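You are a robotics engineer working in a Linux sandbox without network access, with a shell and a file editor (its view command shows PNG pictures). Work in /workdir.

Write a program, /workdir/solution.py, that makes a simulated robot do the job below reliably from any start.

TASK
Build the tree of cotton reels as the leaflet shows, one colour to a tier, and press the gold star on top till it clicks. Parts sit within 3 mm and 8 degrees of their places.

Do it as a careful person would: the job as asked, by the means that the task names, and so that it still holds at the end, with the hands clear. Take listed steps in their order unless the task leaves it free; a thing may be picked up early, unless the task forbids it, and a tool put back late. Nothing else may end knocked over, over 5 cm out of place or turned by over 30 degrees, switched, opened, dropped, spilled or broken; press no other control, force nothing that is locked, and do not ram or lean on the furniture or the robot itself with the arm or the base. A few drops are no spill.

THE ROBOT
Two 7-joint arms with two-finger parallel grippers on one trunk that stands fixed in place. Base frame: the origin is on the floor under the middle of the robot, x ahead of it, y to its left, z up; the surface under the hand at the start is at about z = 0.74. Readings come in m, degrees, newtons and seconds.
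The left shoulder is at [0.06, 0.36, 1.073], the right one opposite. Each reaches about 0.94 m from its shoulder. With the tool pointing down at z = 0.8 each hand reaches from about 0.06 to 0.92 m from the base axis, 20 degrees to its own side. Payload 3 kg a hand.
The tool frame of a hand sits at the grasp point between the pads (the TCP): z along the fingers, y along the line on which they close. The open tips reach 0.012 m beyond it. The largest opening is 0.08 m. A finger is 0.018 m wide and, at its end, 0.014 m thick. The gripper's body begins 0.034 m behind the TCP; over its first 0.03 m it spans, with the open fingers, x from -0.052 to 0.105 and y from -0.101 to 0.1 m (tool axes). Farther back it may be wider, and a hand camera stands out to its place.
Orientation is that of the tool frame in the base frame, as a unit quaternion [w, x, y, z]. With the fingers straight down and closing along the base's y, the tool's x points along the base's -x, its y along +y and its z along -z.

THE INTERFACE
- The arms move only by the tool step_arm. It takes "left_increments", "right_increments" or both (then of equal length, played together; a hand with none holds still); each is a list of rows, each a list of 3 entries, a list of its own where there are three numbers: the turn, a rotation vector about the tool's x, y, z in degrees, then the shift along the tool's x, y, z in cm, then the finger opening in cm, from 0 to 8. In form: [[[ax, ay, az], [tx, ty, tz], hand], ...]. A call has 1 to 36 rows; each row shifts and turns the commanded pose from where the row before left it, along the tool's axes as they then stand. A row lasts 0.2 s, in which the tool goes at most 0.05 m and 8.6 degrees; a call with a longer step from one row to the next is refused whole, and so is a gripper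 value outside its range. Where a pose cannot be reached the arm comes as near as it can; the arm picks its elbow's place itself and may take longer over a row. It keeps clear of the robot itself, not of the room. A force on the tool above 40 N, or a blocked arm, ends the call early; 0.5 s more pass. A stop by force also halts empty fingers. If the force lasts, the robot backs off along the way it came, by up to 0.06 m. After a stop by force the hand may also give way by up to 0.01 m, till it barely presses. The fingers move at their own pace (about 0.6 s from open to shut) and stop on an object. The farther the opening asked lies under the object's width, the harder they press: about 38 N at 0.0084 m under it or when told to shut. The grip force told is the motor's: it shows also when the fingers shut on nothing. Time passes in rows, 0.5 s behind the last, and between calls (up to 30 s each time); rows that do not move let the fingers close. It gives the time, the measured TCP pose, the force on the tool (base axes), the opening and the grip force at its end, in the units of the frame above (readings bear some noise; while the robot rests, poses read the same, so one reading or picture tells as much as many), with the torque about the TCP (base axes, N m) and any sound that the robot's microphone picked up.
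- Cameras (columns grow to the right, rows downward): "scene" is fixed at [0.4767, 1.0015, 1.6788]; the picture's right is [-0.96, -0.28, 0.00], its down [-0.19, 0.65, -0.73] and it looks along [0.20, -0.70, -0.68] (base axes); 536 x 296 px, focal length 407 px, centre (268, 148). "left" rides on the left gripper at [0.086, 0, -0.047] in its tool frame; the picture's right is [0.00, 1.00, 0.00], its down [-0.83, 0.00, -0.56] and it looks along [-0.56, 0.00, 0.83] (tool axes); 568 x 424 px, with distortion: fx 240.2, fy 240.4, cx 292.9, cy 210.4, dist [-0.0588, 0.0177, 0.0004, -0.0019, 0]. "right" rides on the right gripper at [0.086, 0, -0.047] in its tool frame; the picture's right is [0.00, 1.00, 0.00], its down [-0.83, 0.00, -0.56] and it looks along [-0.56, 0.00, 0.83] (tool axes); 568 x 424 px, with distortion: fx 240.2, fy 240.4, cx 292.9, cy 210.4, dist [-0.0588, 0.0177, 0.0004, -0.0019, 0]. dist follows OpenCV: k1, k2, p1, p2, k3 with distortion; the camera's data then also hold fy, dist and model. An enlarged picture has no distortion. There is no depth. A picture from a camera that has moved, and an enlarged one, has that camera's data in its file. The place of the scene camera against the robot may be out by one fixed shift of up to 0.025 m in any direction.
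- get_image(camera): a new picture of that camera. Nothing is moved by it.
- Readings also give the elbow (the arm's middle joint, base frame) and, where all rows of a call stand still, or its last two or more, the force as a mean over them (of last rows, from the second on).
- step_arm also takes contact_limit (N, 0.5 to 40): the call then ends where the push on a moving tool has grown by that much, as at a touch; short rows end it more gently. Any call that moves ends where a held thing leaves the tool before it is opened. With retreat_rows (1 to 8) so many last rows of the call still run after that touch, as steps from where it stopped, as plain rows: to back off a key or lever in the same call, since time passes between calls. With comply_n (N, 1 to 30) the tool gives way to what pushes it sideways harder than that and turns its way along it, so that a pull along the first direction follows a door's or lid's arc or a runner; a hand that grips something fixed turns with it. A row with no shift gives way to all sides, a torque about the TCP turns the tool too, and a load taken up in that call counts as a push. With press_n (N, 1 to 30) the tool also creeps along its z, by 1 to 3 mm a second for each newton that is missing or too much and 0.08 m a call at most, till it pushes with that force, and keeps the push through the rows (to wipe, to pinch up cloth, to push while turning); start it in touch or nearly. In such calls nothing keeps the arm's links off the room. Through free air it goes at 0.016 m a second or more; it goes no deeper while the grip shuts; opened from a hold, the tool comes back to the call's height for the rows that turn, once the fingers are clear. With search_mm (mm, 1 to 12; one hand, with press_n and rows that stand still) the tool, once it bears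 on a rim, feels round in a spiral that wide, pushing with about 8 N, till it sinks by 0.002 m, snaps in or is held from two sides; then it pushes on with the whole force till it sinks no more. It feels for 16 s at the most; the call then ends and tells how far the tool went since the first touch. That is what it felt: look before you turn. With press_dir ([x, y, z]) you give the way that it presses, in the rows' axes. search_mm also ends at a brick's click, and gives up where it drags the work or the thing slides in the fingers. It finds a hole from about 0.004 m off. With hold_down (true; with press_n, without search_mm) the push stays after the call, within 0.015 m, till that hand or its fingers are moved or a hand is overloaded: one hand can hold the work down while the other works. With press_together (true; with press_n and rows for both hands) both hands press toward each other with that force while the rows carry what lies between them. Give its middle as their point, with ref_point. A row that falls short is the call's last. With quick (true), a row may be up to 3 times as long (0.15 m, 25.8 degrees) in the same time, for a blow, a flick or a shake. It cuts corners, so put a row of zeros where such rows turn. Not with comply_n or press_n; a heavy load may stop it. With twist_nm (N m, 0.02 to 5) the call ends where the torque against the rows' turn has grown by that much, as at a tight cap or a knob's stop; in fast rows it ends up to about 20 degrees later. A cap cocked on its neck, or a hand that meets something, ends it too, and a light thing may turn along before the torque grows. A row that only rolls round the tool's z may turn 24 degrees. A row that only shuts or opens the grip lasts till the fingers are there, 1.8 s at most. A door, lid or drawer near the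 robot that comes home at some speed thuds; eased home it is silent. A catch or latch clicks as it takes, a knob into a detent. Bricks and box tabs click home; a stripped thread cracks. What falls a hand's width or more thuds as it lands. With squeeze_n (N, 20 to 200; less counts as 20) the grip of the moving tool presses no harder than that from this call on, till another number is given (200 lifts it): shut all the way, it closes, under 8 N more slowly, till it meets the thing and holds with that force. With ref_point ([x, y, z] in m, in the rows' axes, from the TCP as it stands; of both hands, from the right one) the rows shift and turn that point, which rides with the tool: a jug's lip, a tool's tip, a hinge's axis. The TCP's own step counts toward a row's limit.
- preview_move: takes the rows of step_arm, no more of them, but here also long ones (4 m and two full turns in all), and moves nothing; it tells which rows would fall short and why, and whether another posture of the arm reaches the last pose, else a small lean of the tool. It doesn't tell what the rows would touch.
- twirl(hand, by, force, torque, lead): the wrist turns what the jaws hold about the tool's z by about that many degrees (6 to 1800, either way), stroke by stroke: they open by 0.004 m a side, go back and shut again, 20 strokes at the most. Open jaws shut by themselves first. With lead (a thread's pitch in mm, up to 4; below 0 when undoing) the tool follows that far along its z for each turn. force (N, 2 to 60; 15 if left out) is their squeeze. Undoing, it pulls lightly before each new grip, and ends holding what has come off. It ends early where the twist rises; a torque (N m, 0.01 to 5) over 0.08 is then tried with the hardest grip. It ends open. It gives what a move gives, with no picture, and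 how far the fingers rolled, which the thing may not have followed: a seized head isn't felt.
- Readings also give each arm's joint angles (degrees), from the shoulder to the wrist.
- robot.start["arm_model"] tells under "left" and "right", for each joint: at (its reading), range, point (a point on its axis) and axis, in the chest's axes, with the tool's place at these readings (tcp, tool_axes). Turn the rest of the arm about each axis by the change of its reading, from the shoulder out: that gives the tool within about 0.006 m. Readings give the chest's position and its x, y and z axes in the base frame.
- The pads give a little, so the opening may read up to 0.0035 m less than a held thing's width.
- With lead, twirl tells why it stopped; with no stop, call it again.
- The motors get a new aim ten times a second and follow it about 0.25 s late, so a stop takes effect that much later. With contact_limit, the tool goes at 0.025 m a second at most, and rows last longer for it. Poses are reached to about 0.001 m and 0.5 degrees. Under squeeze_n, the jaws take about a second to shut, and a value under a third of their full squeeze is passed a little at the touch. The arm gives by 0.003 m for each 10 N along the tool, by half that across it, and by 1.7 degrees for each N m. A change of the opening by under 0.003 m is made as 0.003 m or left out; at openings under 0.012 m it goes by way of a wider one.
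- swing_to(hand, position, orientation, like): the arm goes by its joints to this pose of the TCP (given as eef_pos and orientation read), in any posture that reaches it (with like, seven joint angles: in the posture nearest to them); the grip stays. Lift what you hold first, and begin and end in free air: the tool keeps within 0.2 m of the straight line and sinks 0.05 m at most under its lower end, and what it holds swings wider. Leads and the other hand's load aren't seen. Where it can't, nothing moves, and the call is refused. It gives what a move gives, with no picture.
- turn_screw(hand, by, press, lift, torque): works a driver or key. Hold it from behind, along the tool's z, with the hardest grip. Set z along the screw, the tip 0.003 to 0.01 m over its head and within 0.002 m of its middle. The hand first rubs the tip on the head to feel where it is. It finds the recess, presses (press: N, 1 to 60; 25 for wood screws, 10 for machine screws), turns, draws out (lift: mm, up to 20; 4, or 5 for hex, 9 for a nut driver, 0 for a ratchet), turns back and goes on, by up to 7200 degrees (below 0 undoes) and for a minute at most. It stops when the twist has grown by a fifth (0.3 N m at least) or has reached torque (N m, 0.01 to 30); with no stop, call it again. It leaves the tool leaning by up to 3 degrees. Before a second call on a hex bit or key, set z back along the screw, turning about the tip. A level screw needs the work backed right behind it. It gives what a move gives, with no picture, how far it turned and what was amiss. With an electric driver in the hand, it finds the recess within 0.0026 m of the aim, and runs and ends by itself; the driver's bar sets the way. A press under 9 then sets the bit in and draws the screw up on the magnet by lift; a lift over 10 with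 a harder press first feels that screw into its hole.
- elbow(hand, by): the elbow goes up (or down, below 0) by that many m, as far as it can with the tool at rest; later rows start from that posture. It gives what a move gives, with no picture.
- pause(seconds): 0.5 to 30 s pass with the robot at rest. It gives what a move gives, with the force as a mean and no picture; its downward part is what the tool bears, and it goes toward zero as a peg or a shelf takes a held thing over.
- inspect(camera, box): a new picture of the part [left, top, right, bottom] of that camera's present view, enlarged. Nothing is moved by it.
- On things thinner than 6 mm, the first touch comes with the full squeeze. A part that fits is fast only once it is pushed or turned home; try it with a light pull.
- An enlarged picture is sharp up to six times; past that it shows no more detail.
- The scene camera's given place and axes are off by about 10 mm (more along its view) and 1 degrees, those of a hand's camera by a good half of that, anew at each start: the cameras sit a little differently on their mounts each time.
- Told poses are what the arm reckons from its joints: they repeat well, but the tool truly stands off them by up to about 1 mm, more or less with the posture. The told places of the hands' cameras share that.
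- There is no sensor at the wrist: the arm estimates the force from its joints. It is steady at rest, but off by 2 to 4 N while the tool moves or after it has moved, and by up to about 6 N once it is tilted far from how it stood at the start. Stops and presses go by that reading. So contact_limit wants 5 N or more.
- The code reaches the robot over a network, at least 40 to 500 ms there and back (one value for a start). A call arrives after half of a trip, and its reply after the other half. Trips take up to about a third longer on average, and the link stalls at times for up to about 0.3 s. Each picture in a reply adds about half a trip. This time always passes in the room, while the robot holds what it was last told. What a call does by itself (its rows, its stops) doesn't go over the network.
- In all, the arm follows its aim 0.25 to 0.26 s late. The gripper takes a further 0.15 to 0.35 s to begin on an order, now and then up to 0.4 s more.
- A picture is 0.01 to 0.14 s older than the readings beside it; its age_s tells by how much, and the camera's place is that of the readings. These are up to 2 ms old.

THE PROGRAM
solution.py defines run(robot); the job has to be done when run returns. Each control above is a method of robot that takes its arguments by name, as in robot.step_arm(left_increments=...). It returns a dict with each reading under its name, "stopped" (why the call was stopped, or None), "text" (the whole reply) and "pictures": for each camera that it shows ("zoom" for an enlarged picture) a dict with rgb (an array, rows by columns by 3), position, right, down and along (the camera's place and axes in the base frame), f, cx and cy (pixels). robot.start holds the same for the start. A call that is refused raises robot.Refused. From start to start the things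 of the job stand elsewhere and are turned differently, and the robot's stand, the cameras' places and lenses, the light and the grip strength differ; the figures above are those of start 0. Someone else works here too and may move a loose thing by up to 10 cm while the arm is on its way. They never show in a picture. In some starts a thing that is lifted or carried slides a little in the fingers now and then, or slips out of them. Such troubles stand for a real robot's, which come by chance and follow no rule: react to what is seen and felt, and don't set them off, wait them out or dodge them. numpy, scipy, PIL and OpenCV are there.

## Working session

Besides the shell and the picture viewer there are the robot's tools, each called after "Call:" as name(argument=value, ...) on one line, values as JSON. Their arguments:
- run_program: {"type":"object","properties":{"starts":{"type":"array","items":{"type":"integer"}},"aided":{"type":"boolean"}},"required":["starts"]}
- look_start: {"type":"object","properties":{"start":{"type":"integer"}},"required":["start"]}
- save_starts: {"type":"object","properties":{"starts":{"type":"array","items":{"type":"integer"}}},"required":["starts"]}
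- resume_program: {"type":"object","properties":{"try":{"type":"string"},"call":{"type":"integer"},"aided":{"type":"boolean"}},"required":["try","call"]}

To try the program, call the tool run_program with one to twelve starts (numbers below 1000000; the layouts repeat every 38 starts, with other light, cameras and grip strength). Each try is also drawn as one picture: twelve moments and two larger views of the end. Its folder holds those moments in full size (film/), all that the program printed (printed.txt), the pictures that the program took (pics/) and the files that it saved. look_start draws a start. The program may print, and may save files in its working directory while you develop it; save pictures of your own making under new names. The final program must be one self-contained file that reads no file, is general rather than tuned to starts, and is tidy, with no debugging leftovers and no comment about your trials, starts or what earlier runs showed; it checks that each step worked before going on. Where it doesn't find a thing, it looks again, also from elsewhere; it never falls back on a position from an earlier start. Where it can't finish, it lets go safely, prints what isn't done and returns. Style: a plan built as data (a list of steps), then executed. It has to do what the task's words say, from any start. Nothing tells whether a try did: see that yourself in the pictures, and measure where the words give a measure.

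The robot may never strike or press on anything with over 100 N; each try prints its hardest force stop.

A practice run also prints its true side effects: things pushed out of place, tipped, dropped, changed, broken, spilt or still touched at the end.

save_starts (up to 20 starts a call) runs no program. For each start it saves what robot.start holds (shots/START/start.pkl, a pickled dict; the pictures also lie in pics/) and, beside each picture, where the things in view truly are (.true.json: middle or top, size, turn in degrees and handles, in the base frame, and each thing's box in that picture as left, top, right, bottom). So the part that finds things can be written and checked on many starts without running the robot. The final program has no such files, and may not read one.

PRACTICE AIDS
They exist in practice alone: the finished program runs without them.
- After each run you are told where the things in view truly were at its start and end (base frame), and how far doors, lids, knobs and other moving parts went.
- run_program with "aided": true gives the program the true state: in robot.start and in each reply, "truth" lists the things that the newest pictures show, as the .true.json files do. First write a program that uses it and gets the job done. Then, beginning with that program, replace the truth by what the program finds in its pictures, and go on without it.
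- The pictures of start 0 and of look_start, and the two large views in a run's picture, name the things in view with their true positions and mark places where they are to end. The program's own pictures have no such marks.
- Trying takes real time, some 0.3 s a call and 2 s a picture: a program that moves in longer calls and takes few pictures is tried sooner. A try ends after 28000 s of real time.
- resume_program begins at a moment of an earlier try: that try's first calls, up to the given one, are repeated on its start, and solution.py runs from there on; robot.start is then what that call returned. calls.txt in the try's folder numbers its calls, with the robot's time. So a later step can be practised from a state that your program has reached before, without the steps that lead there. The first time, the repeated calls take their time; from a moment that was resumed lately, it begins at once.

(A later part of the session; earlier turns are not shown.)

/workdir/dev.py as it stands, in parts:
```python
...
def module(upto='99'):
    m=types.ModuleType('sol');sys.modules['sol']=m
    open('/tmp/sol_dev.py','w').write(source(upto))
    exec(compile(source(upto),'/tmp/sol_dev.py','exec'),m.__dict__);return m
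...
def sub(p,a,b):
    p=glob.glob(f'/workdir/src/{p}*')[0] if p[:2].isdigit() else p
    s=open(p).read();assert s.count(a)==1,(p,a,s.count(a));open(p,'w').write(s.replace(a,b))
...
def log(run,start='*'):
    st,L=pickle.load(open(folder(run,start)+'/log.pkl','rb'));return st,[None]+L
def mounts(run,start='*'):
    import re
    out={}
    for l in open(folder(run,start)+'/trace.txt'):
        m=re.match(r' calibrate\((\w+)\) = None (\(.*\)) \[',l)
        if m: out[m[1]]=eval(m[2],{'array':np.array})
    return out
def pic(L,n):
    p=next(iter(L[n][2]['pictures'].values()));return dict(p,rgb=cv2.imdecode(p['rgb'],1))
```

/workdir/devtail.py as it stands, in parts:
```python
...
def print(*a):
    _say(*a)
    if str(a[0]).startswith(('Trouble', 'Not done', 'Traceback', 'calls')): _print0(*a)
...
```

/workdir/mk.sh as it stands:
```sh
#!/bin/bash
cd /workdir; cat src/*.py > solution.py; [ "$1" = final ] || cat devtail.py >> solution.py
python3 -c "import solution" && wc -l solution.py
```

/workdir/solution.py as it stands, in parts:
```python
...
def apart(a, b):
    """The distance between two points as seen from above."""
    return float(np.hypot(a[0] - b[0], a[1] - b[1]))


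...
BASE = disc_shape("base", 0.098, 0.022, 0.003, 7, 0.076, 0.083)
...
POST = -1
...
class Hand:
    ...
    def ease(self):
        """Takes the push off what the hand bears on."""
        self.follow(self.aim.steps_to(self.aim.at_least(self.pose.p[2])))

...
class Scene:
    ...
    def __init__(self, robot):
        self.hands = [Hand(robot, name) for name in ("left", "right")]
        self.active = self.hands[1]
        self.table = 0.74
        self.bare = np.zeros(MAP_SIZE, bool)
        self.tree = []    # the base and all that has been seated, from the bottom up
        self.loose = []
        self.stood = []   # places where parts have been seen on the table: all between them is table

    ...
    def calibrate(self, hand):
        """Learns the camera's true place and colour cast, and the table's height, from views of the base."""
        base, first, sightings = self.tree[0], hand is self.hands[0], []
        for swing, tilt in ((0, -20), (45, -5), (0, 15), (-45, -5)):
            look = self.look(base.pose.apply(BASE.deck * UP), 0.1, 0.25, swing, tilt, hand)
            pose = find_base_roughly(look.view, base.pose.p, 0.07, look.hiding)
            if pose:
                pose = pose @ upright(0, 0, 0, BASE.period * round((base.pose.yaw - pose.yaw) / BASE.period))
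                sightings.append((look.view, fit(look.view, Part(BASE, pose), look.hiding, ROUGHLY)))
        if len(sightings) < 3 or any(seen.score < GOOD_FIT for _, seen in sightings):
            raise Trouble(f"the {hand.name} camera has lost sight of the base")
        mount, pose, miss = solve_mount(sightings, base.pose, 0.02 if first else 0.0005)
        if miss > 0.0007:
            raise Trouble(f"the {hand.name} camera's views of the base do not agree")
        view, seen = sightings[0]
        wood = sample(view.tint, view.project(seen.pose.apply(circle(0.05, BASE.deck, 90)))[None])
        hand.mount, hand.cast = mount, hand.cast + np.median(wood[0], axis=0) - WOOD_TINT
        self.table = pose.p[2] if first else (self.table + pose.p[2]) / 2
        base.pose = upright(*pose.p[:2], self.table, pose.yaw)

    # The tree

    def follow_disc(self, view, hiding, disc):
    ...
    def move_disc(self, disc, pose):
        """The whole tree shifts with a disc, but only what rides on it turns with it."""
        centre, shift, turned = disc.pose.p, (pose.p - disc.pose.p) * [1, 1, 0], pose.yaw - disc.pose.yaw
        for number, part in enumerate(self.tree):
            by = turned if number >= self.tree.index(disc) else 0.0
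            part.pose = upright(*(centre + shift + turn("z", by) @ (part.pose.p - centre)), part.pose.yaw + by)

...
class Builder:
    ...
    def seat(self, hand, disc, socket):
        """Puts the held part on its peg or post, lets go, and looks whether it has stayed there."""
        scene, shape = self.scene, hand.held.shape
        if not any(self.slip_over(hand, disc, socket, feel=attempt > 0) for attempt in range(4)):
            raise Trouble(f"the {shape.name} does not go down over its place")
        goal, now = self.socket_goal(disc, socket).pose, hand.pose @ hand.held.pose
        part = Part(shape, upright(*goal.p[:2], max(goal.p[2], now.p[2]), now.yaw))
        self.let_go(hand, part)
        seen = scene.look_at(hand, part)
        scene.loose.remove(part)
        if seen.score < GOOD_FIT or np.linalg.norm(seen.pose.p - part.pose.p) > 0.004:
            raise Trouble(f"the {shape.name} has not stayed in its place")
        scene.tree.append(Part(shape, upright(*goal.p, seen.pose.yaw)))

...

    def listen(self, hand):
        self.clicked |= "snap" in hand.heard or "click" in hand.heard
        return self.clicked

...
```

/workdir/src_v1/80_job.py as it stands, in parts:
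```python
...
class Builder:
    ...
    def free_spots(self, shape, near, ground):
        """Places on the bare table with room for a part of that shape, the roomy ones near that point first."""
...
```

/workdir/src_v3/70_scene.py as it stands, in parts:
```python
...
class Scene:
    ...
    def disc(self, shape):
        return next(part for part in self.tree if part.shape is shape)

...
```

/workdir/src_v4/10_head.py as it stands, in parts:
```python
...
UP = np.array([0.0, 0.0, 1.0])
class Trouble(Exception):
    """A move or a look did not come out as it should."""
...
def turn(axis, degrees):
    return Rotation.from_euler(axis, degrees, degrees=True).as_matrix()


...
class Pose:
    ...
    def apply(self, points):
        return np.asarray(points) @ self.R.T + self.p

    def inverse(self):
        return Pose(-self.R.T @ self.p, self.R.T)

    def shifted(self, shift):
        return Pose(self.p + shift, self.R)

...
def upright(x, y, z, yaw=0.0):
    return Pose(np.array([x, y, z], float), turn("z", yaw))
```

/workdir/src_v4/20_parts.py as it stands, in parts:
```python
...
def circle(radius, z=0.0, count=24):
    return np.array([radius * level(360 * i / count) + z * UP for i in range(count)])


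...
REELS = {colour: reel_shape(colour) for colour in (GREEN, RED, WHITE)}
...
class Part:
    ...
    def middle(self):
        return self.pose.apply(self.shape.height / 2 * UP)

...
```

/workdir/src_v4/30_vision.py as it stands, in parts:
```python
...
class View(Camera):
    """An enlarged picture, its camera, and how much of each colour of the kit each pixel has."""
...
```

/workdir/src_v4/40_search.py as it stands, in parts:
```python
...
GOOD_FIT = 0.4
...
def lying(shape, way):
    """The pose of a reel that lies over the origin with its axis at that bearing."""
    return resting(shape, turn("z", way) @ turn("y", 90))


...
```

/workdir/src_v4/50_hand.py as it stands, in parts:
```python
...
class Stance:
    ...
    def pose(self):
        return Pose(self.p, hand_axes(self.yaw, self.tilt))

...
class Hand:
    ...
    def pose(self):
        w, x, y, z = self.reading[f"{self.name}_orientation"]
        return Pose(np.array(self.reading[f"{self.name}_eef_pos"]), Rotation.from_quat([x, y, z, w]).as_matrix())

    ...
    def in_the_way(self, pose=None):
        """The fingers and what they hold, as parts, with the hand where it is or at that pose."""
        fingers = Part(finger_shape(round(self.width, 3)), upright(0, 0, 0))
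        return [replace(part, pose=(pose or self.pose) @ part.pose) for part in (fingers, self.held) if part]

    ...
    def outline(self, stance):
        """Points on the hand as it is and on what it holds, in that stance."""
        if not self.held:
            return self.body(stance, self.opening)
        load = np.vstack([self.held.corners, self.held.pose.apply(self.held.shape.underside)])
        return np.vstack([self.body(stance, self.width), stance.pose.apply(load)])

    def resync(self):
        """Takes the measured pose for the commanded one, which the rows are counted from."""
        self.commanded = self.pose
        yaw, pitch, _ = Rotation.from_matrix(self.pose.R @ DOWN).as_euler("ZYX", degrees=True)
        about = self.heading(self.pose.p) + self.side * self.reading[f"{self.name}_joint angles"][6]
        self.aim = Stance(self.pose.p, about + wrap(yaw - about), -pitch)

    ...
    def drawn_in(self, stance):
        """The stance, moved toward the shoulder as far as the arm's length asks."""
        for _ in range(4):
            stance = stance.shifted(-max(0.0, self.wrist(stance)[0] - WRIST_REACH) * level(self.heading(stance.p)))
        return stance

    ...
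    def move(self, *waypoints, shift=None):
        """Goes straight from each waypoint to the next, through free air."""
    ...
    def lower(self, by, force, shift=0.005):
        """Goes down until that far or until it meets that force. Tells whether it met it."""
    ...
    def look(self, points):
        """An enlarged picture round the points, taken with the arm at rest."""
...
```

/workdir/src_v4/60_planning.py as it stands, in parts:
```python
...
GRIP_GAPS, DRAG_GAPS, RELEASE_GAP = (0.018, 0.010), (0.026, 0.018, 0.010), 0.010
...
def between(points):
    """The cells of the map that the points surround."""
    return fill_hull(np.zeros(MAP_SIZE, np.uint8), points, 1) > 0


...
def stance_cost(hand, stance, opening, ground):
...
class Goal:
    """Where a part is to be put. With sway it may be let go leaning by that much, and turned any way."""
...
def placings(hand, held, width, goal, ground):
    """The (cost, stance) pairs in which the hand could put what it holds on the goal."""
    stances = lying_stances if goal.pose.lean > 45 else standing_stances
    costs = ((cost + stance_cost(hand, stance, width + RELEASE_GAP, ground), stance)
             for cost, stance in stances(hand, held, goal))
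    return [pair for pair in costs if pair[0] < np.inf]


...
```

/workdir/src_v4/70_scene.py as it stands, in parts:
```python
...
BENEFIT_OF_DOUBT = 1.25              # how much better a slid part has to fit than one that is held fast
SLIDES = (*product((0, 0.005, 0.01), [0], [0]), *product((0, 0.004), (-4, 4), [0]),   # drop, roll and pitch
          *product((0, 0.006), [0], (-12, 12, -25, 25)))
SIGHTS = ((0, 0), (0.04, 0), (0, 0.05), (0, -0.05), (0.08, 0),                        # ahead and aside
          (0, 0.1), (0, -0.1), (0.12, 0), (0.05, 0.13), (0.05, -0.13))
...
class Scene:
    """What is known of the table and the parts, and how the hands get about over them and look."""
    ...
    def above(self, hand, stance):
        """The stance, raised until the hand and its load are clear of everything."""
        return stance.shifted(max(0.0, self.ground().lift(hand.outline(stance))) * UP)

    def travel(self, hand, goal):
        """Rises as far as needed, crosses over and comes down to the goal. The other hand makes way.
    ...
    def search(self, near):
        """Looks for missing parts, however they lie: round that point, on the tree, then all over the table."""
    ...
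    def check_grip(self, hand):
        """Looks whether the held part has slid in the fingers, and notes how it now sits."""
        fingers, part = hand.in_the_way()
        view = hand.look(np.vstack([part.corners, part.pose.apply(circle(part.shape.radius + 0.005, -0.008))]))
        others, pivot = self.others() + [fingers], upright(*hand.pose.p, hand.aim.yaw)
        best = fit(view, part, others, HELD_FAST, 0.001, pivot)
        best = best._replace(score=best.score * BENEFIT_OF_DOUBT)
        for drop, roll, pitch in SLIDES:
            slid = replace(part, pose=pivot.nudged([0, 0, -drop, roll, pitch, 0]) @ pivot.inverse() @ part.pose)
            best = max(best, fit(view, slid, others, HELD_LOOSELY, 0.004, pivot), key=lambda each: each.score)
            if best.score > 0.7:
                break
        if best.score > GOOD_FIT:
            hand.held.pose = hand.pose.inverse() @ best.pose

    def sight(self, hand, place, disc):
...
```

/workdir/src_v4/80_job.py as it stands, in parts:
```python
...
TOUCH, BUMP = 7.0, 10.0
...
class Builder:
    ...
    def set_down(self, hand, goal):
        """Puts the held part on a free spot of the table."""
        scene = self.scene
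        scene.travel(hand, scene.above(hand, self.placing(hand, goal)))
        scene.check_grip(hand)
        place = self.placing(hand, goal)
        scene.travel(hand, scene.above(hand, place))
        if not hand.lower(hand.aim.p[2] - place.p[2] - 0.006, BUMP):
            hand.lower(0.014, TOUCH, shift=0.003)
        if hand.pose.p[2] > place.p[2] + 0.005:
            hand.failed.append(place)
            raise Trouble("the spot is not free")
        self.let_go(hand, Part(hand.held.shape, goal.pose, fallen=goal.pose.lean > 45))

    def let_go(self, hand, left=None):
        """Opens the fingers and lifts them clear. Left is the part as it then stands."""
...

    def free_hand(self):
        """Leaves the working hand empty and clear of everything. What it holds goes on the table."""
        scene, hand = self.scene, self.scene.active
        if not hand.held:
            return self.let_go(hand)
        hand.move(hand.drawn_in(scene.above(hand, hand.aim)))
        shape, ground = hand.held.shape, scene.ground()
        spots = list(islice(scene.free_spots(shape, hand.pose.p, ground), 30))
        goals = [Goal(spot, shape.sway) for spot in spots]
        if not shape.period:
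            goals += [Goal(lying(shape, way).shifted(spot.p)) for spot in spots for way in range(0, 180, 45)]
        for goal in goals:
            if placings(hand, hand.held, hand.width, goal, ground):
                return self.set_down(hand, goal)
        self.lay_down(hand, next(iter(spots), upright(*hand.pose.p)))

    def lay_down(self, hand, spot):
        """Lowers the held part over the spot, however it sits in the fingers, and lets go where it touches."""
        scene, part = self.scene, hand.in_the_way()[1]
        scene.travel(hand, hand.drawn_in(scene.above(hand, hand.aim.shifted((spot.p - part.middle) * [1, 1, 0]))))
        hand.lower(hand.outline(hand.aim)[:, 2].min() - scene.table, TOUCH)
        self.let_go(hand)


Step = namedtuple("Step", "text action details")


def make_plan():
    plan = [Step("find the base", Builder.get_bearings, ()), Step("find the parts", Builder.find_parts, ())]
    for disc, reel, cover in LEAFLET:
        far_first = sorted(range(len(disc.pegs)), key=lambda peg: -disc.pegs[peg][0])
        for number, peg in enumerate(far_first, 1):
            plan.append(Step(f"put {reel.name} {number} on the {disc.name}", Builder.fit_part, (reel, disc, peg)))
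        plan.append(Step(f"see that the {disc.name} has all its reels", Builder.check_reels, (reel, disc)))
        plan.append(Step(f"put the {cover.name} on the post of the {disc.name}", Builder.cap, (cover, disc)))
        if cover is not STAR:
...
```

```bash
cd /workdir && python - <<'E'
from dev import sub
sub('70','''SLIDES = (*product((0, 0.005, 0.01), [0], [0]), *product((0, 0.004), (-4, 4), [0]),   # drop, roll and pitch
          *product((0, 0.006), [0], (-12, 12, -25, 25)))
''','''LONGEST_SLIDE = 0.03
SLIDES = (*product(np.linspace(0, LONGEST_SLIDE, 7), [0], [0]),                       # drop, roll and pitch
          *product((0, 0.004), (-4, 4), [0]), *product((0, 0.006, 0.013, 0.02), [0], (-12, 12, -25, 25)))
''')
sub('70','''        view = hand.look(np.vstack([part.corners, part.pose.apply(circle(part.shape.radius + 0.005, -0.008))]))
''','''        view = hand.look(np.vstack([part.corners, part.corners - LONGEST_SLIDE * UP]))
''')
sub('70','''        if best.score > GOOD_FIT:
            hand.held.pose = hand.pose.inverse() @ best.pose
''','''        if best.score < GOOD_FIT:
            raise Trouble(f"the {part.shape.name} cannot be made out in the fingers")
        hand.held.pose = hand.pose.inverse() @ best.pose
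''')
sub('80','''            hand.failed.append(place)
            raise Trouble("the spot is not free")
''','''            scene.bare &= ~between(goal.pose.p + circle(hand.held.shape.radius))
            raise Trouble("the spot is not free")
''')
s=open('src/80_job.py').read()
a=s.index('    def free_hand(self):'); b=s.index('Step = namedtuple')
s=s[:a]+'''    def free_hand(self):
        """Leaves the working hand empty and clear of everything. What it holds goes on the table."""
        hand = self.scene.active
        if hand.held:
            with suppress(Trouble):
                return self.put_aside(hand)
        if hand.held:
            self.lower_by_touch(hand)
        self.let_go(hand)

    def put_aside(self, hand):
        """Stands the held part on a free spot nearby. A reel that cannot be stood up is laid down."""
        scene, shape, ground = self.scene, hand.held.shape, self.scene.ground()
        spots = list(islice(scene.free_spots(shape, hand.pose.p, ground), 30))
        goals = [Goal(spot, shape.sway) for spot in spots]
        if not shape.period:
            goals += [Goal(lying(shape, way).shifted(spot.p)) for spot in spots for way in range(0, 180, 45)]
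        for goal in goals:
            if placings(hand, hand.held, hand.width, goal, ground):
                hand.move(hand.drawn_in(scene.above(hand, hand.aim)))
                return self.set_down(hand, goal)
        raise Trouble(f"there is no spot for the {shape.name}")

    def lower_by_touch(self, hand):
        """Lowers the held part over a free spot until it touches, however it sits in the fingers."""
        scene, part, ground = self.scene, hand.in_the_way()[1], self.scene.ground()
        lowest = np.array([*part.middle[:2], hand.outline(hand.aim)[:, 2].min()])
        spots = [*islice(scene.free_spots(part.shape, lowest, ground), 30), upright(*lowest[:2], scene.table)]
        place = min((hand.aim.shifted(spot.p - lowest) for spot in spots),
                    key=lambda stance: round(stance_cost(hand, stance, hand.width + RELEASE_GAP, ground), 0))
        scene.travel(hand, hand.drawn_in(scene.above(hand, place)))
        hand.lower(hand.aim.p[2] - place.p[2], TOUCH, shift=0.003)


'''+s[b:]
open('src/80_job.py','w').write(s)
E
cat > t32.py <<'E'
from dev import *
S=module()
st,L=log(21,43); M=mounts(21,43)
class R:
    start=st
    class Refused(Exception): pass
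for n in (175,183,208,232):
    if L[n][0]!='inspect': print(n,L[n][0]); continue
    sc=S.Scene(R); h=sc.hands[0]; h.reading=L[n-1][2]; h.resync(); h.mount,h.cast=M['left']
    h.held=S.Part(S.REELS[S.GREEN],S.Pose(np.array([-0.0003,0.0002,0.0312]),S.turn('x',180)))
    h.look=lambda pts: S.View(pic(L,n),h.mount,h.cast)
    f0=S.fit; sc_=[]
    def f(*a,**k):
        o=f0(*a,**k); sc_.append(round(o.score,2)); return o
    S.fit=f
    try: sc.check_grip(h); print(n,h.held.pose.p.round(4),round(h.held.pose.lean,1),sc_)
    except S.Trouble as t: print(n,t,sc_)
    S.fit=f0
E
python t32.py
for s in 49 38; do n=$(grep -n "^Trouble" runs/021_start$s/trace.txt | head -1 | cut -d: -f1); sed -n "$((n-14)),$((n+22))p" runs/021_start$s/trace.txt | grep -v "inspect\|has_gone" | cut -c1-190; echo; done
```

```text
175 [ 0.0053 -0.0001  0.0531] 176.5 [0.03, 0.11, 0.12, 0.12, 0.09, 0.84]
183 [ 0.0056 -0.      0.053 ] 176.0 [0.04, 0.07, 0.15, 0.13, 0.08, 0.82]
208 [ 0.0083 -0.0002  0.052 ] 172.4 [0.04, 0.06, 0.08, 0.1, 0.1, 0.9]
232 [ 0.0092 -0.0006  0.0513] 171.9 [0.03, 0.02, 0.06, 0.09, 0.13, 0.89]
 follow_disc(<large tier [0.7436 0.119  0.8065] y-0.0 l0.0>) = True Fit([0.7436 0.119  0.8058] y-0.0 l0.1 s0.96) [0.2s]
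 take_aim(left <large tier [0.7436 0.119  0.8065] y-0.0 l0.0> 0) = St([0.6866 0.1204 0.848 ] y0.0 t-0.1)  [0.9s]
   #426 t611.5 l rows 10  -> [0.6864, 0.1198, 0.8833] F[0.7, 0.7, 1.4] w0.0319 q[19, 34, 2, 99, -1, 48, 22] 
   #427 t612.7 l rows 3 {'contact_limit': 10.0} -> [0.6868, 0.1198, 0.87] F[0.9, 1.4, 3.0] w0.0319 q[19, 35, 2, 99, -1, 46, 22] 
   #428 t613.6 l rows 1  -> [0.6865, 0.1208, 0.8699] F[0.7, 0.8, 2.2] w0.0319 q[19, 35, 2, 99, -1, 46, 22] 
   #429 t614.4 l rows 1  -> [0.6867, 0.1205, 0.87] F[0.4, 1.5, 1.9] w0.0319 q[19, 35, 2, 99, -1, 46, 22] 
   #430 t616.0 l rows 8 {'contact_limit': 7.0} -> [0.6865, 0.1196, 0.8648] F[-0.5, 1.9, 2.0] w0.0319 q[19, 36, 2, 99, -1, 46, 22] ["stopped in row 5 (left hand): the force on the tool change
   #431 t622.9 l rows 6 {'press_n': 8, 'search_mm': 4} -> [0.6877, 0.125, 0.8467] F[-0.4, 0.8, 1.5] w0.0319 q[19, 37, 2, 99, -2, 43, 22] ['the left tool went since the first touch: [0.0012, 
   #432 t623.8 l rows 1  -> [0.6876, 0.1249, 0.8468] F[-0.4, 0.4, 1.1] w0.0319 q[19, 37, 2, 99, -2, 43, 22] 
   #433 t625.3 l rows 2  -> [0.6876, 0.1249, 0.8468] F[-0.6, 0.5, 0.9] w0.0420 q[19, 37, 2, 99, -2, 43, 22] 
   #434 t626.3 l rows 2  -> [0.6874, 0.1249, 0.8884] F[0.3, 1.0, -1.1] w0.0420 q[19, 33, 2, 99, -1, 47, 21] 
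 look_at(left <red reel [0.6876 0.119  0.8145] y42.9 l0.0>) = Fit([0.6889 0.1233 0.8136] y46.1 l0.0 s0.98)  [0.2s]
Trouble: the red reel has not stayed in its place
   #437 t628.6 l rows 1  -> [0.6877, 0.1248, 0.8886] F[-0.1, 0.8, -1.0] w0.0420 q[19, 33, 2, 99, -1, 47, 21] 
   #438 t629.9 l rows 2  -> [0.6876, 0.1248, 0.8886] F[-0.1, 0.8, -0.9] w0.0520 q[19, 33, 2, 99, -1, 47, 21] 
   #439 t630.8 l rows 1  -> [0.6876, 0.1249, 0.9014] F[-0.2, 1.1, -0.1] w0.0520 q[19, 32, 2, 99, -1, 49, 21] 
   #440 t632.7 l rows 6  -> [0.736, 0.121, 0.9648] F[-0.4, 1.4, -0.1] w0.0520 q[17, 50, 5, 56, -3, 89, 1] 
 follow_disc(<large tier [0.7433 0.1198 0.8065] y-2.4 l0.0>) = True Fit([0.7433 0.1198 0.8061] y-2.4 l0.1 s0.91) [0.1s]
 follow_disc(<base [0.744  0.1202 0.7395] y0.1 l0.0>) = True Fit([0.744  0.1202 0.7392] y0.1 l0.1 s0.98) [0.1s]
 follow_disc(<large tier [0.7433 0.1198 0.8065] y-2.4 l0.0>) = True Fit([0.7433 0.1198 0.8061] y-2.4 l0.1 s0.94) [0.1s]
   #443 t635.8 l rows 4  -> [0.6792, 0.1278, 0.9563] F[1.2, 2.8, -2.0] w0.0520 q[17, 40, 5, 74, -3, 86, 2] 
 find_parts: 
 find_fallen() = <red reel [0.6889 0.1231 0.8111] y0.8 l0.7> red reel 0.96 0.95 0.92 0.73 0.59 0.54 0.39 0.37 [2.4s]
   #446 t641.8 l rows 7  -> [0.6944, 0.114, 0.9718] F[0.7, 1.3, 1.0] w0.0520 q[19, 41, 8, 71, -15, 86, -27] 
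 confirm(<red reel [0.6875 0.1225 0.8118] y0.3 l0.6>) = True 0.89 [0.1s]
   #449 t645.2 l rows 7  -> [0.6926, 0.1204, 0.8976] F[0.5, 0.1, 0.0] w0.0520 q[17, 47, 5, 71, -4, 82, 2] 
 find_parts: <white reel [ 0.674 -0.02   0.739] y0 s0.89>
 choose_carry(red reel Goal([0.6873 0.1221 0.8145] y0.1 l0.0)) = Carry(1.10 left <red reel [0.6875 0.1225 0.8118] y0.3 l0.6> St([0.6872 0.1226 0.8448] y0.0 t0.0) w0.032 o0.050 -> Goal([0.687
   #452 t649.1 l rows 6  -> [0.6872, 0.1227, 0.8859] F[0.7, 1.9, 1.6] w0.0490 q[19, 34, 2, 99, -1, 48, 22] 

 look_at(left <green reel [0.8158 0.0872 0.7622] y-0.1 l0.0>) = Fit([0.8163 0.0878 0.7612] y-0.2 l0.0 s0.86)  [0.1s]
Done: put green reel 2 on the base
   #99 t159.9 l rows 10  -> [0.6849, 0.3332, 0.8987] F[-1.2, 1.9, -0.7] w0.0415 q[9, 36, -8, 89, 5, 74, -3] 
 find_parts: <green reel [0.595 0.407 0.739] y4 s0.91> <green reel [0.599 0.329 0.739] y2 s0.98> <green reel [0.679 0.334 0.739] y2 s0.88> <green reel [0.672 0.4   0.739] y-0 s0.92> <green r
 choose_carry(green reel Goal([0.7644 0.0459 0.7614] y0.2 l0.0)) = Carry(0.68 left <green reel [0.6792 0.3342 0.7394] y2.1 l0.0> St([0.6792 0.3342 0.7724] y45.0 t0.0) w0.032 o0.050 -> Goal([
   #103 t165.8 l rows 9  -> [0.6786, 0.3343, 0.8291] F[-0.1, -0.5, 1.0] w0.0494 q[17, 33, -15, 111, 14, 37, 39] 
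 look_at(left <green reel [0.6792 0.3342 0.7394] y2.1 l0.0>) = Fit([0.6794 0.3348 0.7391] y1.9 l0.1 s0.98)  [0.1s]
   #106 t168.5 l rows 3  -> [0.6786, 0.3344, 0.8291] F[0.1, -0.6, 0.8] w0.0494 q[17, 33, -15, 111, 14, 37, 38] 
   #107 t169.3 l rows 1  -> [0.6797, 0.3347, 0.8295] F[-1.0, -1.0, 0.4] w0.0494 q[17, 33, -15, 111, 14, 37, 38] 
   #108 t172.3 l rows 12 {'contact_limit': 10.0} -> [0.6793, 0.3344, 0.7725] F[-0.3, 1.1, 2.4] w0.0494 q[15, 40, -13, 110, 16, 32, 37] 
   #109 t174.2 l rows 2  -> [0.6792, 0.3345, 0.7727] F[-0.3, 1.1, 2.4] w0.0000 q[15, 40, -13, 110, 16, 32, 37] 
Trouble: the fingers have not closed on the green reel
   #110 t175.0 l rows 1  -> [0.6792, 0.3345, 0.7727] F[-0.3, 1.1, 2.4] w0.0000 q[15, 40, -13, 110, 16, 32, 37] 
   #111 t176.4 l rows 2  -> [0.6798, 0.3345, 0.7728] F[-0.3, 1.5, 1.5] w0.0101 q[15, 40, -13, 109, 16, 32, 37] 
   #112 t177.4 l rows 2  -> [0.6793, 0.3347, 0.8287] F[-0.8, 0.5, -0.3] w0.0101 q[17, 33, -15, 111, 14, 37, 38] 
   #113 t180.3 l rows 11  -> [0.7388, 0.1209, 0.8982] F[-1.3, 1.7, 1.8] w0.0101 q[20, 53, 0, 60, 0, 82, 0] 
 follow_disc(<base [0.747  0.1212 0.7394] y0.4 l0.0>) = True Fit([0.747  0.1212 0.739 ] y0.4 l0.0 s0.99) [0.1s]
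 follow_disc(<base [0.747  0.1212 0.7394] y0.4 l0.0>) = True Fit([0.747  0.1212 0.739 ] y0.4 l0.0 s0.98) [0.1s]
   #116 t184.2 l rows 8  -> [0.6847, 0.3335, 0.8985] F[-2.3, -0.3, -1.5] w0.0101 q[9, 36, -8, 89, 5, 75, -3] 
 find_parts: <green reel [0.596 0.407 0.739] y-2 s0.88> <green reel [0.599 0.329 0.739] y2 s0.98> <green reel [0.672 0.4   0.739] y-1 s0.91> <green reel [0.635 0.298 0.739] y-2 s0.81> <green
 choose_carry(green reel Goal([0.7644 0.0472 0.7614] y0.4 l0.0)) = Carry(0.12 left <green reel [0.6352 0.2983 0.7394] y-1.6 l0.0> St([0.6352 0.2983 0.7724] y-15.0 t0.0) w0.032 o0.050 -> Goal
   #120 t189.9 l rows 6  -> [0.6353, 0.2978, 0.829] F[-0.9, 1.7, 0.4] w0.0499 q[11, 27, -4, 121, 4, 32, -12] 
 look_at(left <green reel [0.6352 0.2983 0.7394] y-1.6 l0.0>) = Fit([0.6363 0.2981 0.7389] y-1.7 l0.0 s0.95)  [0.1s]
   #123 t192.6 l rows 3  -> [0.6362, 0.2984, 0.8288] F[-0.8, 1.7, 0.7] w0.0499 q[11, 27, -4, 121, 4, 32, -12] 
   #124 t195.6 l rows 12 {'contact_limit': 10.0} -> [0.6366, 0.2979, 0.772] F[0.7, 0.5, 2.1] w0.0499 q[10, 35, -4, 119, 5, 26, -12] 
   #125 t197.7 l rows 2  -> [0.6365, 0.2979, 0.772] F[0.6, 0.5, 2.0] w0.0314 q[10, 35, -4, 119, 5, 26, -12] 
 look_at(left <green reel [0.6363 0.2981 0.7389] y-1.7 l0.0>) = Fit([0.6364 0.2983 0.7394] y-1.3 l0.1 s0.95)  [0.1s]
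 pick() = None <green reel [0.0003 0.0004 0.0326] y166.4 l179.9> [0.4s]
 sight() = St([0.7646 0.0468 0.8491] y-15.0 t0.1)  [0.1s]
```

```bash
cd /workdir && n=$(grep -n "^Trouble" runs/021_start49/trace.txt | head -1 | cut -d: -f1); sed -n "$((n-38)),$((n-15))p" runs/021_start49/trace.txt | grep -v "inspect\|has_gone" | cut -c1-190; grep "calibrate" runs/021_start49/trace.txt | cut -c1-200; cat > t33.py <<'E'
import glob,re,numpy as np
np.set_printoptions(precision=1,suppress=True,linewidth=200)
V=r'\[([-\d. e]+)\]'
def v(s): return np.array([float(x) for x in s.split()])
rows=[];miss=0;tot=0
for f in sorted(glob.glob('runs/021_start*/trace.txt')):
    L=open(f).read().split('\n'); seq=[]; lastaim=None
    for i,l in enumerate(L):
        m=re.match(r' take_aim\((\w+) <(base|large tier|small tier) '+V+r' y(\S+) .*> (-?\d)\) = St\('+V,l)
        if m:
            end=None;feel=False;stop=False
            for x in L[i+1:i+14]:
                if 'contact_limit\': 7' in x or 'press_n' in x: end=np.array(eval(re.search(r'-> (\[.*?\])',x)[1])); stop='stopped' in x
                if x.startswith((' sight',' look_at')): break
            seen=re.search(r'<\w+ ?\w* '+V+r'.*Fit\('+V,x) if x.startswith(' look_at') else None
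            seq.append((m[2],int(m[5]),v(m[3])[:2],None if end is None else 1e3*(end-v(m[6])),None if not seen else 1e3*(v(seen[2])-v(seen[1]))[:2],m[1]))
    print(f.split('/')[1][4:],' '.join('%s%d%s%s'%(s[0][0],s[1],(1e3*(s[2]-[0.747,0.12])),'' if s[4] is not None else '!') for s in seq))
    rows+=[s for s in seq if s[3] is not None and s[4] is not None]
for d in ('base','large tier','small tier'):
    for post in (False,True):
        R=[s for s in rows if s[0]==d and (s[1]<0)==post]
        print(d,post,len(R),'end-aim',np.mean([s[3] for s in R],0),np.std([s[3] for s in R],0),'seen-goal',np.mean([s[4] for s in R],0),np.std([s[4] for s in R],0))
E
python t33.py
```

```text
   #404 t579.8 l rows 12 {'contact_limit': 10.0} -> [0.5971, -0.1889, 0.7726] F[-1.2, 1.8, 1.8] w0.0499 q[39, 65, 11, 61, -12, 55, 5] 
   #405 t581.7 l rows 2  -> [0.5972, -0.1887, 0.7726] F[-0.9, 2.0, 1.9] w0.0319 q[39, 65, 11, 61, -12, 55, 5] 
 look_at(left <red reel [ 0.5973 -0.1896  0.7388] y-1.9 l0.0>) = Fit([ 0.5969 -0.1906  0.7392] y-2.9 l0.1 s0.95)  [0.2s]
 pick() = None <red reel [-0.0012 -0.0015  0.0334] y137.3 l179.8> [0.4s]
 sight() = St([0.7666 0.1243 0.9229] y0.0 t-0.2)  [0.3s]
   #408 t590.1 l rows 30  -> [0.7669, 0.1243, 0.9232] F[0.3, 0.5, 0.6] w0.0319 q[18, 45, 1, 74, -1, 62, 19] 
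 check_grip(left) = None scores [0.94, 0.93] held <red reel [-0.001  -0.0012  0.0333] y137.2 l179.9> [0.2s]
 follow_disc(<large tier [0.7435 0.1191 0.8065] y-0.1 l0.0>) = True Fit([0.7435 0.1191 0.8058] y-0.1 l0.2 s0.84) [0.2s]
 take_aim(left <large tier [0.7435 0.1191 0.8065] y-0.1 l0.0> 0) = St([0.6866 0.1204 0.8478] y0.0 t-0.1)  [0.9s]
   #413 t595.9 l rows 10  -> [0.6862, 0.1199, 0.8841] F[-2.0, 1.1, 1.2] w0.0319 q[20, 34, 2, 99, -1, 48, 22] 
   #414 t597.1 l rows 3 {'contact_limit': 10.0} -> [0.6862, 0.1202, 0.8703] F[-0.5, 1.6, 0.8] w0.0319 q[20, 35, 2, 99, -1, 46, 22] 
   #415 t597.9 l rows 1  -> [0.6862, 0.1202, 0.8704] F[-0.4, 1.6, 0.7] w0.0319 q[20, 35, 2, 99, -1, 46, 22] 
   #416 t598.8 l rows 1  -> [0.6872, 0.1205, 0.8703] F[-0.3, 1.9, 0.2] w0.0319 q[19, 35, 2, 99, -1, 46, 22] 
   #417 t599.6 l rows 1  -> [0.6871, 0.1204, 0.8704] F[-0.2, 1.9, 0.2] w0.0319 q[19, 35, 2, 99, -1, 46, 22] 
   #418 t600.4 l rows 1  -> [0.6862, 0.1201, 0.8706] F[-0.2, 2.0, -0.4] w0.0319 q[20, 35, 2, 99, -1, 46, 22] 
   #419 t602.0 l rows 8 {'contact_limit': 7.0} -> [0.6862, 0.1203, 0.865] F[-0.4, 1.6, 1.0] w0.0319 q[20, 36, 2, 99, -1, 46, 22] ["stopped in row 5 (left hand): the force on the tool changed
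   #420 t602.8 l rows 1  -> [0.6863, 0.1204, 0.8833] F[1.7, 1.2, -1.5] w0.0319 q[19, 34, 2, 99, -1, 48, 22] 
 sight() = St([0.7666 0.1204 0.9228] y0.0 t-0.1)  [0.3s]
   #421 t605.6 l rows 9  -> [0.7665, 0.1204, 0.9219] F[0.2, 1.5, 0.4] w0.0319 q[18, 45, 1, 73, -1, 62, 19] 
 check_grip(left) = None scores [0.95, 0.95] held <red reel [-0.0011 -0.0015  0.0335] y137.3 l179.8> [0.3s]
 calibrate(left) = None (array([-0.0043, -0.0001,  0.0062, -0.4772,  0.4972, -0.6048]), array([-0.0411,  0.0828])) [1.7s]
 calibrate(right) = None (array([-0.0012, -0.0001, -0.0104, -0.0536,  0.271 , -0.1852]), array([-0.0197,  0.0592])) [1.5s]
start38 b4[0.6 0.2] b3[ 0.2 -0.1] b2[0.  1.2] b5[0.2 0.8] b6[0.1 0.8] b1[-0.2  1.4] b0[-0.2  1.1] b-1[-0.6  1.5] l3[-0.3  1.9] l2[-0.8  1.6] l4[-0.6  1.9] l1[-1.   1.9] l0[-1.   1.7] l-1[-1.   1.9] s1[-0.8  2. ] s2[-1.   1.4] s0[-0.5  2.3] s-1[-1.5  2.1]
start39 b4[-0.4 -1.1] b3[-1.8 -1.3] b2[-1.9 -1.1] b5[-3.  -0.5] b6[-3.4 -0.7] b1[-3.7  0.3] b0[-4.2 -0.2] b-1[-4.  -0.3] l3[-3.9  0.2] l2[-4.4  0.1] l4[-4.6  0.4] l1[-4.1  1.5] l0[-4.1  1.1] l-1[-4.8  0.6] s1[-4.8  0.9]! s1[-4.9  1.1] s2[-5.1  1.2] s0[-3.9  1.8] s-1[-4.7  1.8]
start40 b4[-0.3 -0.1] b3[-0.7  0.2]! b3[-0.6  0. ] b2[-1.   0.6] b5[-1.7  0.4] b6[-1.6  0.5] b1[-1.4  0.9] b0[-2.   0.6] b-1[-2.3  0.7] l3[-2.   0.7] l2[-1.7  0.9] l4[-1.9  0.8] l1[-2.   1.3] l0[-2.1  0.6] l-1[-2.3  0.8] s1[-2.   0.4] s2[-2.5  0.4]! s2[-2.8  0.7] s0[-2.5  0.6] s-1[-2.6  0.8]
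start41 b4[-1.1 -1.3] b3[-1.8 -1.1] b2[-1.9 -0.2] b5[-2.4 -0.2] b6[-2.6  0.1] b1[-2.9  0.7] b0[-2.7  0.3] b-1[-2.9 -0.1] l3[-2.3  1. ]! l3[-1.8  1. ] l2[-2.7  0.6]! l2[-2.8  0.9] l4[-3.   1.1] l1[-1.2  1.9] l0[-3.2  1. ] l-1[-2.1  1.4] s1[-3.3  0.9] s2[-3.1  0.4] s0[-1.6  1.5] s-1[-1.9  1.4]
start42 b4[ 1.  -0.2] b3[ 0.3 -0.2] b2[-0.2  0.4] b5[0.6 0. ] b6[0.6 0.3] b1[-0.2  0.5]
start43 b4[-1.  -0.9] b3[-2.3 -1.1] b2[-3.1 -0.2] b5[-3.3 -0.3] b6[-3.5 -0.2]! b6[-3.5 -0.3]! b6[-3.5 -0.3]! b6[-3.6 -0.4]!
start44 b4[0.5 0.1] b3[-0.9  0.6] b2[-0.8  0.9] b5[-0.8  0.6] b6[-1.6  0.6] b1[-1.4  0.8] b0[-1.8  0.5] b-1[-1.9  0.5] l3[-1.8  0.9] l2[-2.1  0.8] l4[-1.8  0.7] l1[-2.   1.8] l0[-2.3  1.5]! l0[-1.9  1.1] l-1[-3.   1.6] s1[-2.6  1.2] s2[-2.8  1.5] s0[-2.5  1.5] s-1[-3.1  1.6]
start45 b4[-0.4  0.3] b3[-0.4  0.2] b2[-1.3  0.7] b5[-2.7  0. ] b6[-2.7  0.1] b1[-1.9  0.3] b0[-2.4 -0.5] b-1[-3.1  0.5] l3[-2.8  1.5]! l3[-2.6  1.3] l2[-2.4  1.1] l4[-3.3  1.3] l1[-3.1  1.4] l0[-3.2  1.2] l-1[-2.3  0.7] s1[-2.5  1.1] s2[-3.   0.8] s0[-3.   1.9] s-1[-3.5  2. ]
start46 b4[-0.3  0.3] b3[-0.2  0.6] b2[-0.4  0.7] b5[-1.   0.6] b6[-1.2  0.4] b1[-0.9  0.8] b0[-1.1  0.3] b-1[-1.5  0.7] l3[-2.1  0.8] l2[-2.   0.7]! l2[-1.7  0.8] l4[-2.1  0.7] l1[-2.6  2. ] l0[-2.2  0.7] l-1[-3.1  1.7] s1[-2.1  1. ] s2[-2.3  1. ] s0[-2.9  2.3] s-1[-3.3  1.7]
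start47 b4[0.3 0. ] b3[-0.3  0.3] b2[-0.4  1.2] b5[-0.3  1.1] b6[-0.7  1.5] b1[-1.1  1.7] b0[-1.4  1.6] b-1[-1.4  0.9] l3[-0.9  1.2] l2[-2.3  1.1] l4[-2.2  2. ] l1[-2.6  1.8] l0[-2.5  1.8] l-1[-3.1  1.6] s1[-2.5  2. ] s2[-2.8  2. ] s0[-3.   1.6] s-1[-2.5  2.2]
start48 b4[-0.2  0.3] b3[0.1 0. ] b2[0.1 0.5] b5[-0.8  0.1] b6[-1.1  0.3] b1[-0.2  0.1] b0[-0.7 -0.4] b-1[-1.1  0. ] l3[-1.3  0.6] l2[-1.3  0.3] l4[-1.6  0.2] l1[-2.2  1. ] l0[-1.7  0.3] l-1[-1.3  0.4] s1[-1.6  0.3] s2[-1.9  0.2] s0[-2.3  1.4] s-1[-2.7  0.9]
start49 b4[ 0.  -3.4] b3[-2.4 -3. ] b2[-3.5 -1.5] b5[-1.5 -1.5] b6[-1.5  0.3] b1[-3.9  0.1] b0[-4.   1.5] b-1[-2.9  0.1] l3[-2.3 -1.2] l2[-4.6 -1.6] l4[-2.9  0.5] l1[-3.3  2.5] l0[-3.5 -0.9]! l0[-3.4 -1. ] l0[-3.4 -0.8]! l0[-3. -1.] l-1[-5.4 -0.2]! l-1[-5.2  0.1] s1[-5.4 -1.1] s2[-5.  -0.2] s0[-3.9  1.7] s-1[-3.9  2. ]
base False 80 end-aim [ 0.2 -0.   1. ] [0.3 0.3 0.4] seen-goal [-0.2  0.1] [0.5 0.4]
base True 10 end-aim [ 0.2  0.1 -0.5] [0.3 0.4 0.2] seen-goal [0.  0.3] [0.3 0.3]
large tier False 51 end-aim [0.2 0.  1. ] [0.5 0.8 0.6] seen-goal [-0.2  0.3] [0.6 0.8]
large tier True 10 end-aim [ 0.1 -0.1 -0.9] [0.3 0.3 0.3] seen-goal [-0.  -0.1] [0.3 0.3]
small tier False 30 end-aim [-0.  -0.1  0.9] [0.3 0.3 0.4] seen-goal [-0.2 -0.1] [0.4 0.4]
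small tier True 10 end-aim [-0.   0.2  0.6] [0.3 0.5 0.5] seen-goal [-0.7  0.1] [0.3 0.2]
```

```bash
cd /workdir && python - <<'E'
from dev import sub
sub('70','''        self.stood = []   # places''','''        self.home = None  # where the base stood at first
        self.stood = []   # places''')
sub('70','''        base.pose = upright(*pose.p[:2], self.table, pose.yaw)

''','''        base.pose = upright(*pose.p[:2], self.table, pose.yaw)
        self.home = base.pose.p

''')
sub('80','''            raise Trouble(f"the {shape.name} does not go down over its place")
''','''            raise Trouble(f"the {shape.name} does not go down over its place")
        if disc.shape is BASE and socket == POST:
            self.draw_base_back(hand)
''')
sub('80','''        if seen.score < GOOD_FIT or np.linalg.norm(seen.pose.p - part.pose.p) > 0.004:
''','''        if seen.score < GOOD_FIT or apart(seen.pose.p, goal.p) > 0.008 or abs(seen.pose.p[2] - part.pose.p[2]) > 0.003:
''')
sub('80','''    def listen(self, hand):''','''    def draw_base_back(self, hand):
        """The light base creeps a little as reels go on. The tier held on its post draws it back."""
        base = self.scene.tree[0]
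        back = self.scene.home - base.pose.p
        if 0.001 < np.linalg.norm(back) < 0.008:
            hand.ease()
            hand.move(hand.aim.shifted(back), shift=0.002)
            self.scene.move_disc(base, base.pose.shifted(back))

    def listen(self, hand):''')
E
python - <<'E'
import glob,re,numpy as np
V=r'\[([-\d. e]+)\]'
v=lambda s: np.array([float(x) for x in s.split()])
dz={}
for f in sorted(glob.glob('/workdir/runs/0[12]*_start*/trace.txt')):
    L=open(f).read().split('\n')
    for i,l in enumerate(L[:-1]):
        m=re.match(r' look_at\(\w+ <(\w+ ?[a-z]*) '+V+r'.*Fit\('+V,l)
        if m and L[i+1].startswith('Done: put'): dz.setdefault(m[1],[]).append(1e3*(v(m[3])-v(m[2]))[2])
for k,x in dz.items(): print(k,len(x),np.round([min(x),np.mean(x),max(x)],1))
E
./mk.sh; awk 'length>120' src/*.py; python -m pyflakes solution.py 2>/dev/null | head
```

```text
green reel 248 [-1.9 -0.8 -0.1]
large tier 34 [-1.  -0.4  0.2]
red reel 170 [-2.  -1.  -0.1]
small tier 33 [-1.1 -0.5 -0.1]
white reel 99 [-2.2 -1.  -0.1]
star 32 [-0.4  0.1  0.3]
1946 solution.py
```

```bash
cd /workdir && python - <<'E'
from dev import sub
sub('80','abs(seen.pose.p[2] - part.pose.p[2]) > 0.003','abs(seen.pose.p[2] - part.pose.p[2]) > 0.004')
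E
./mk.sh; python -c "import ast;ast.parse(open('solution.py').read())"; grep -n "lay_down" solution.py
```

```text
1946 solution.py
```

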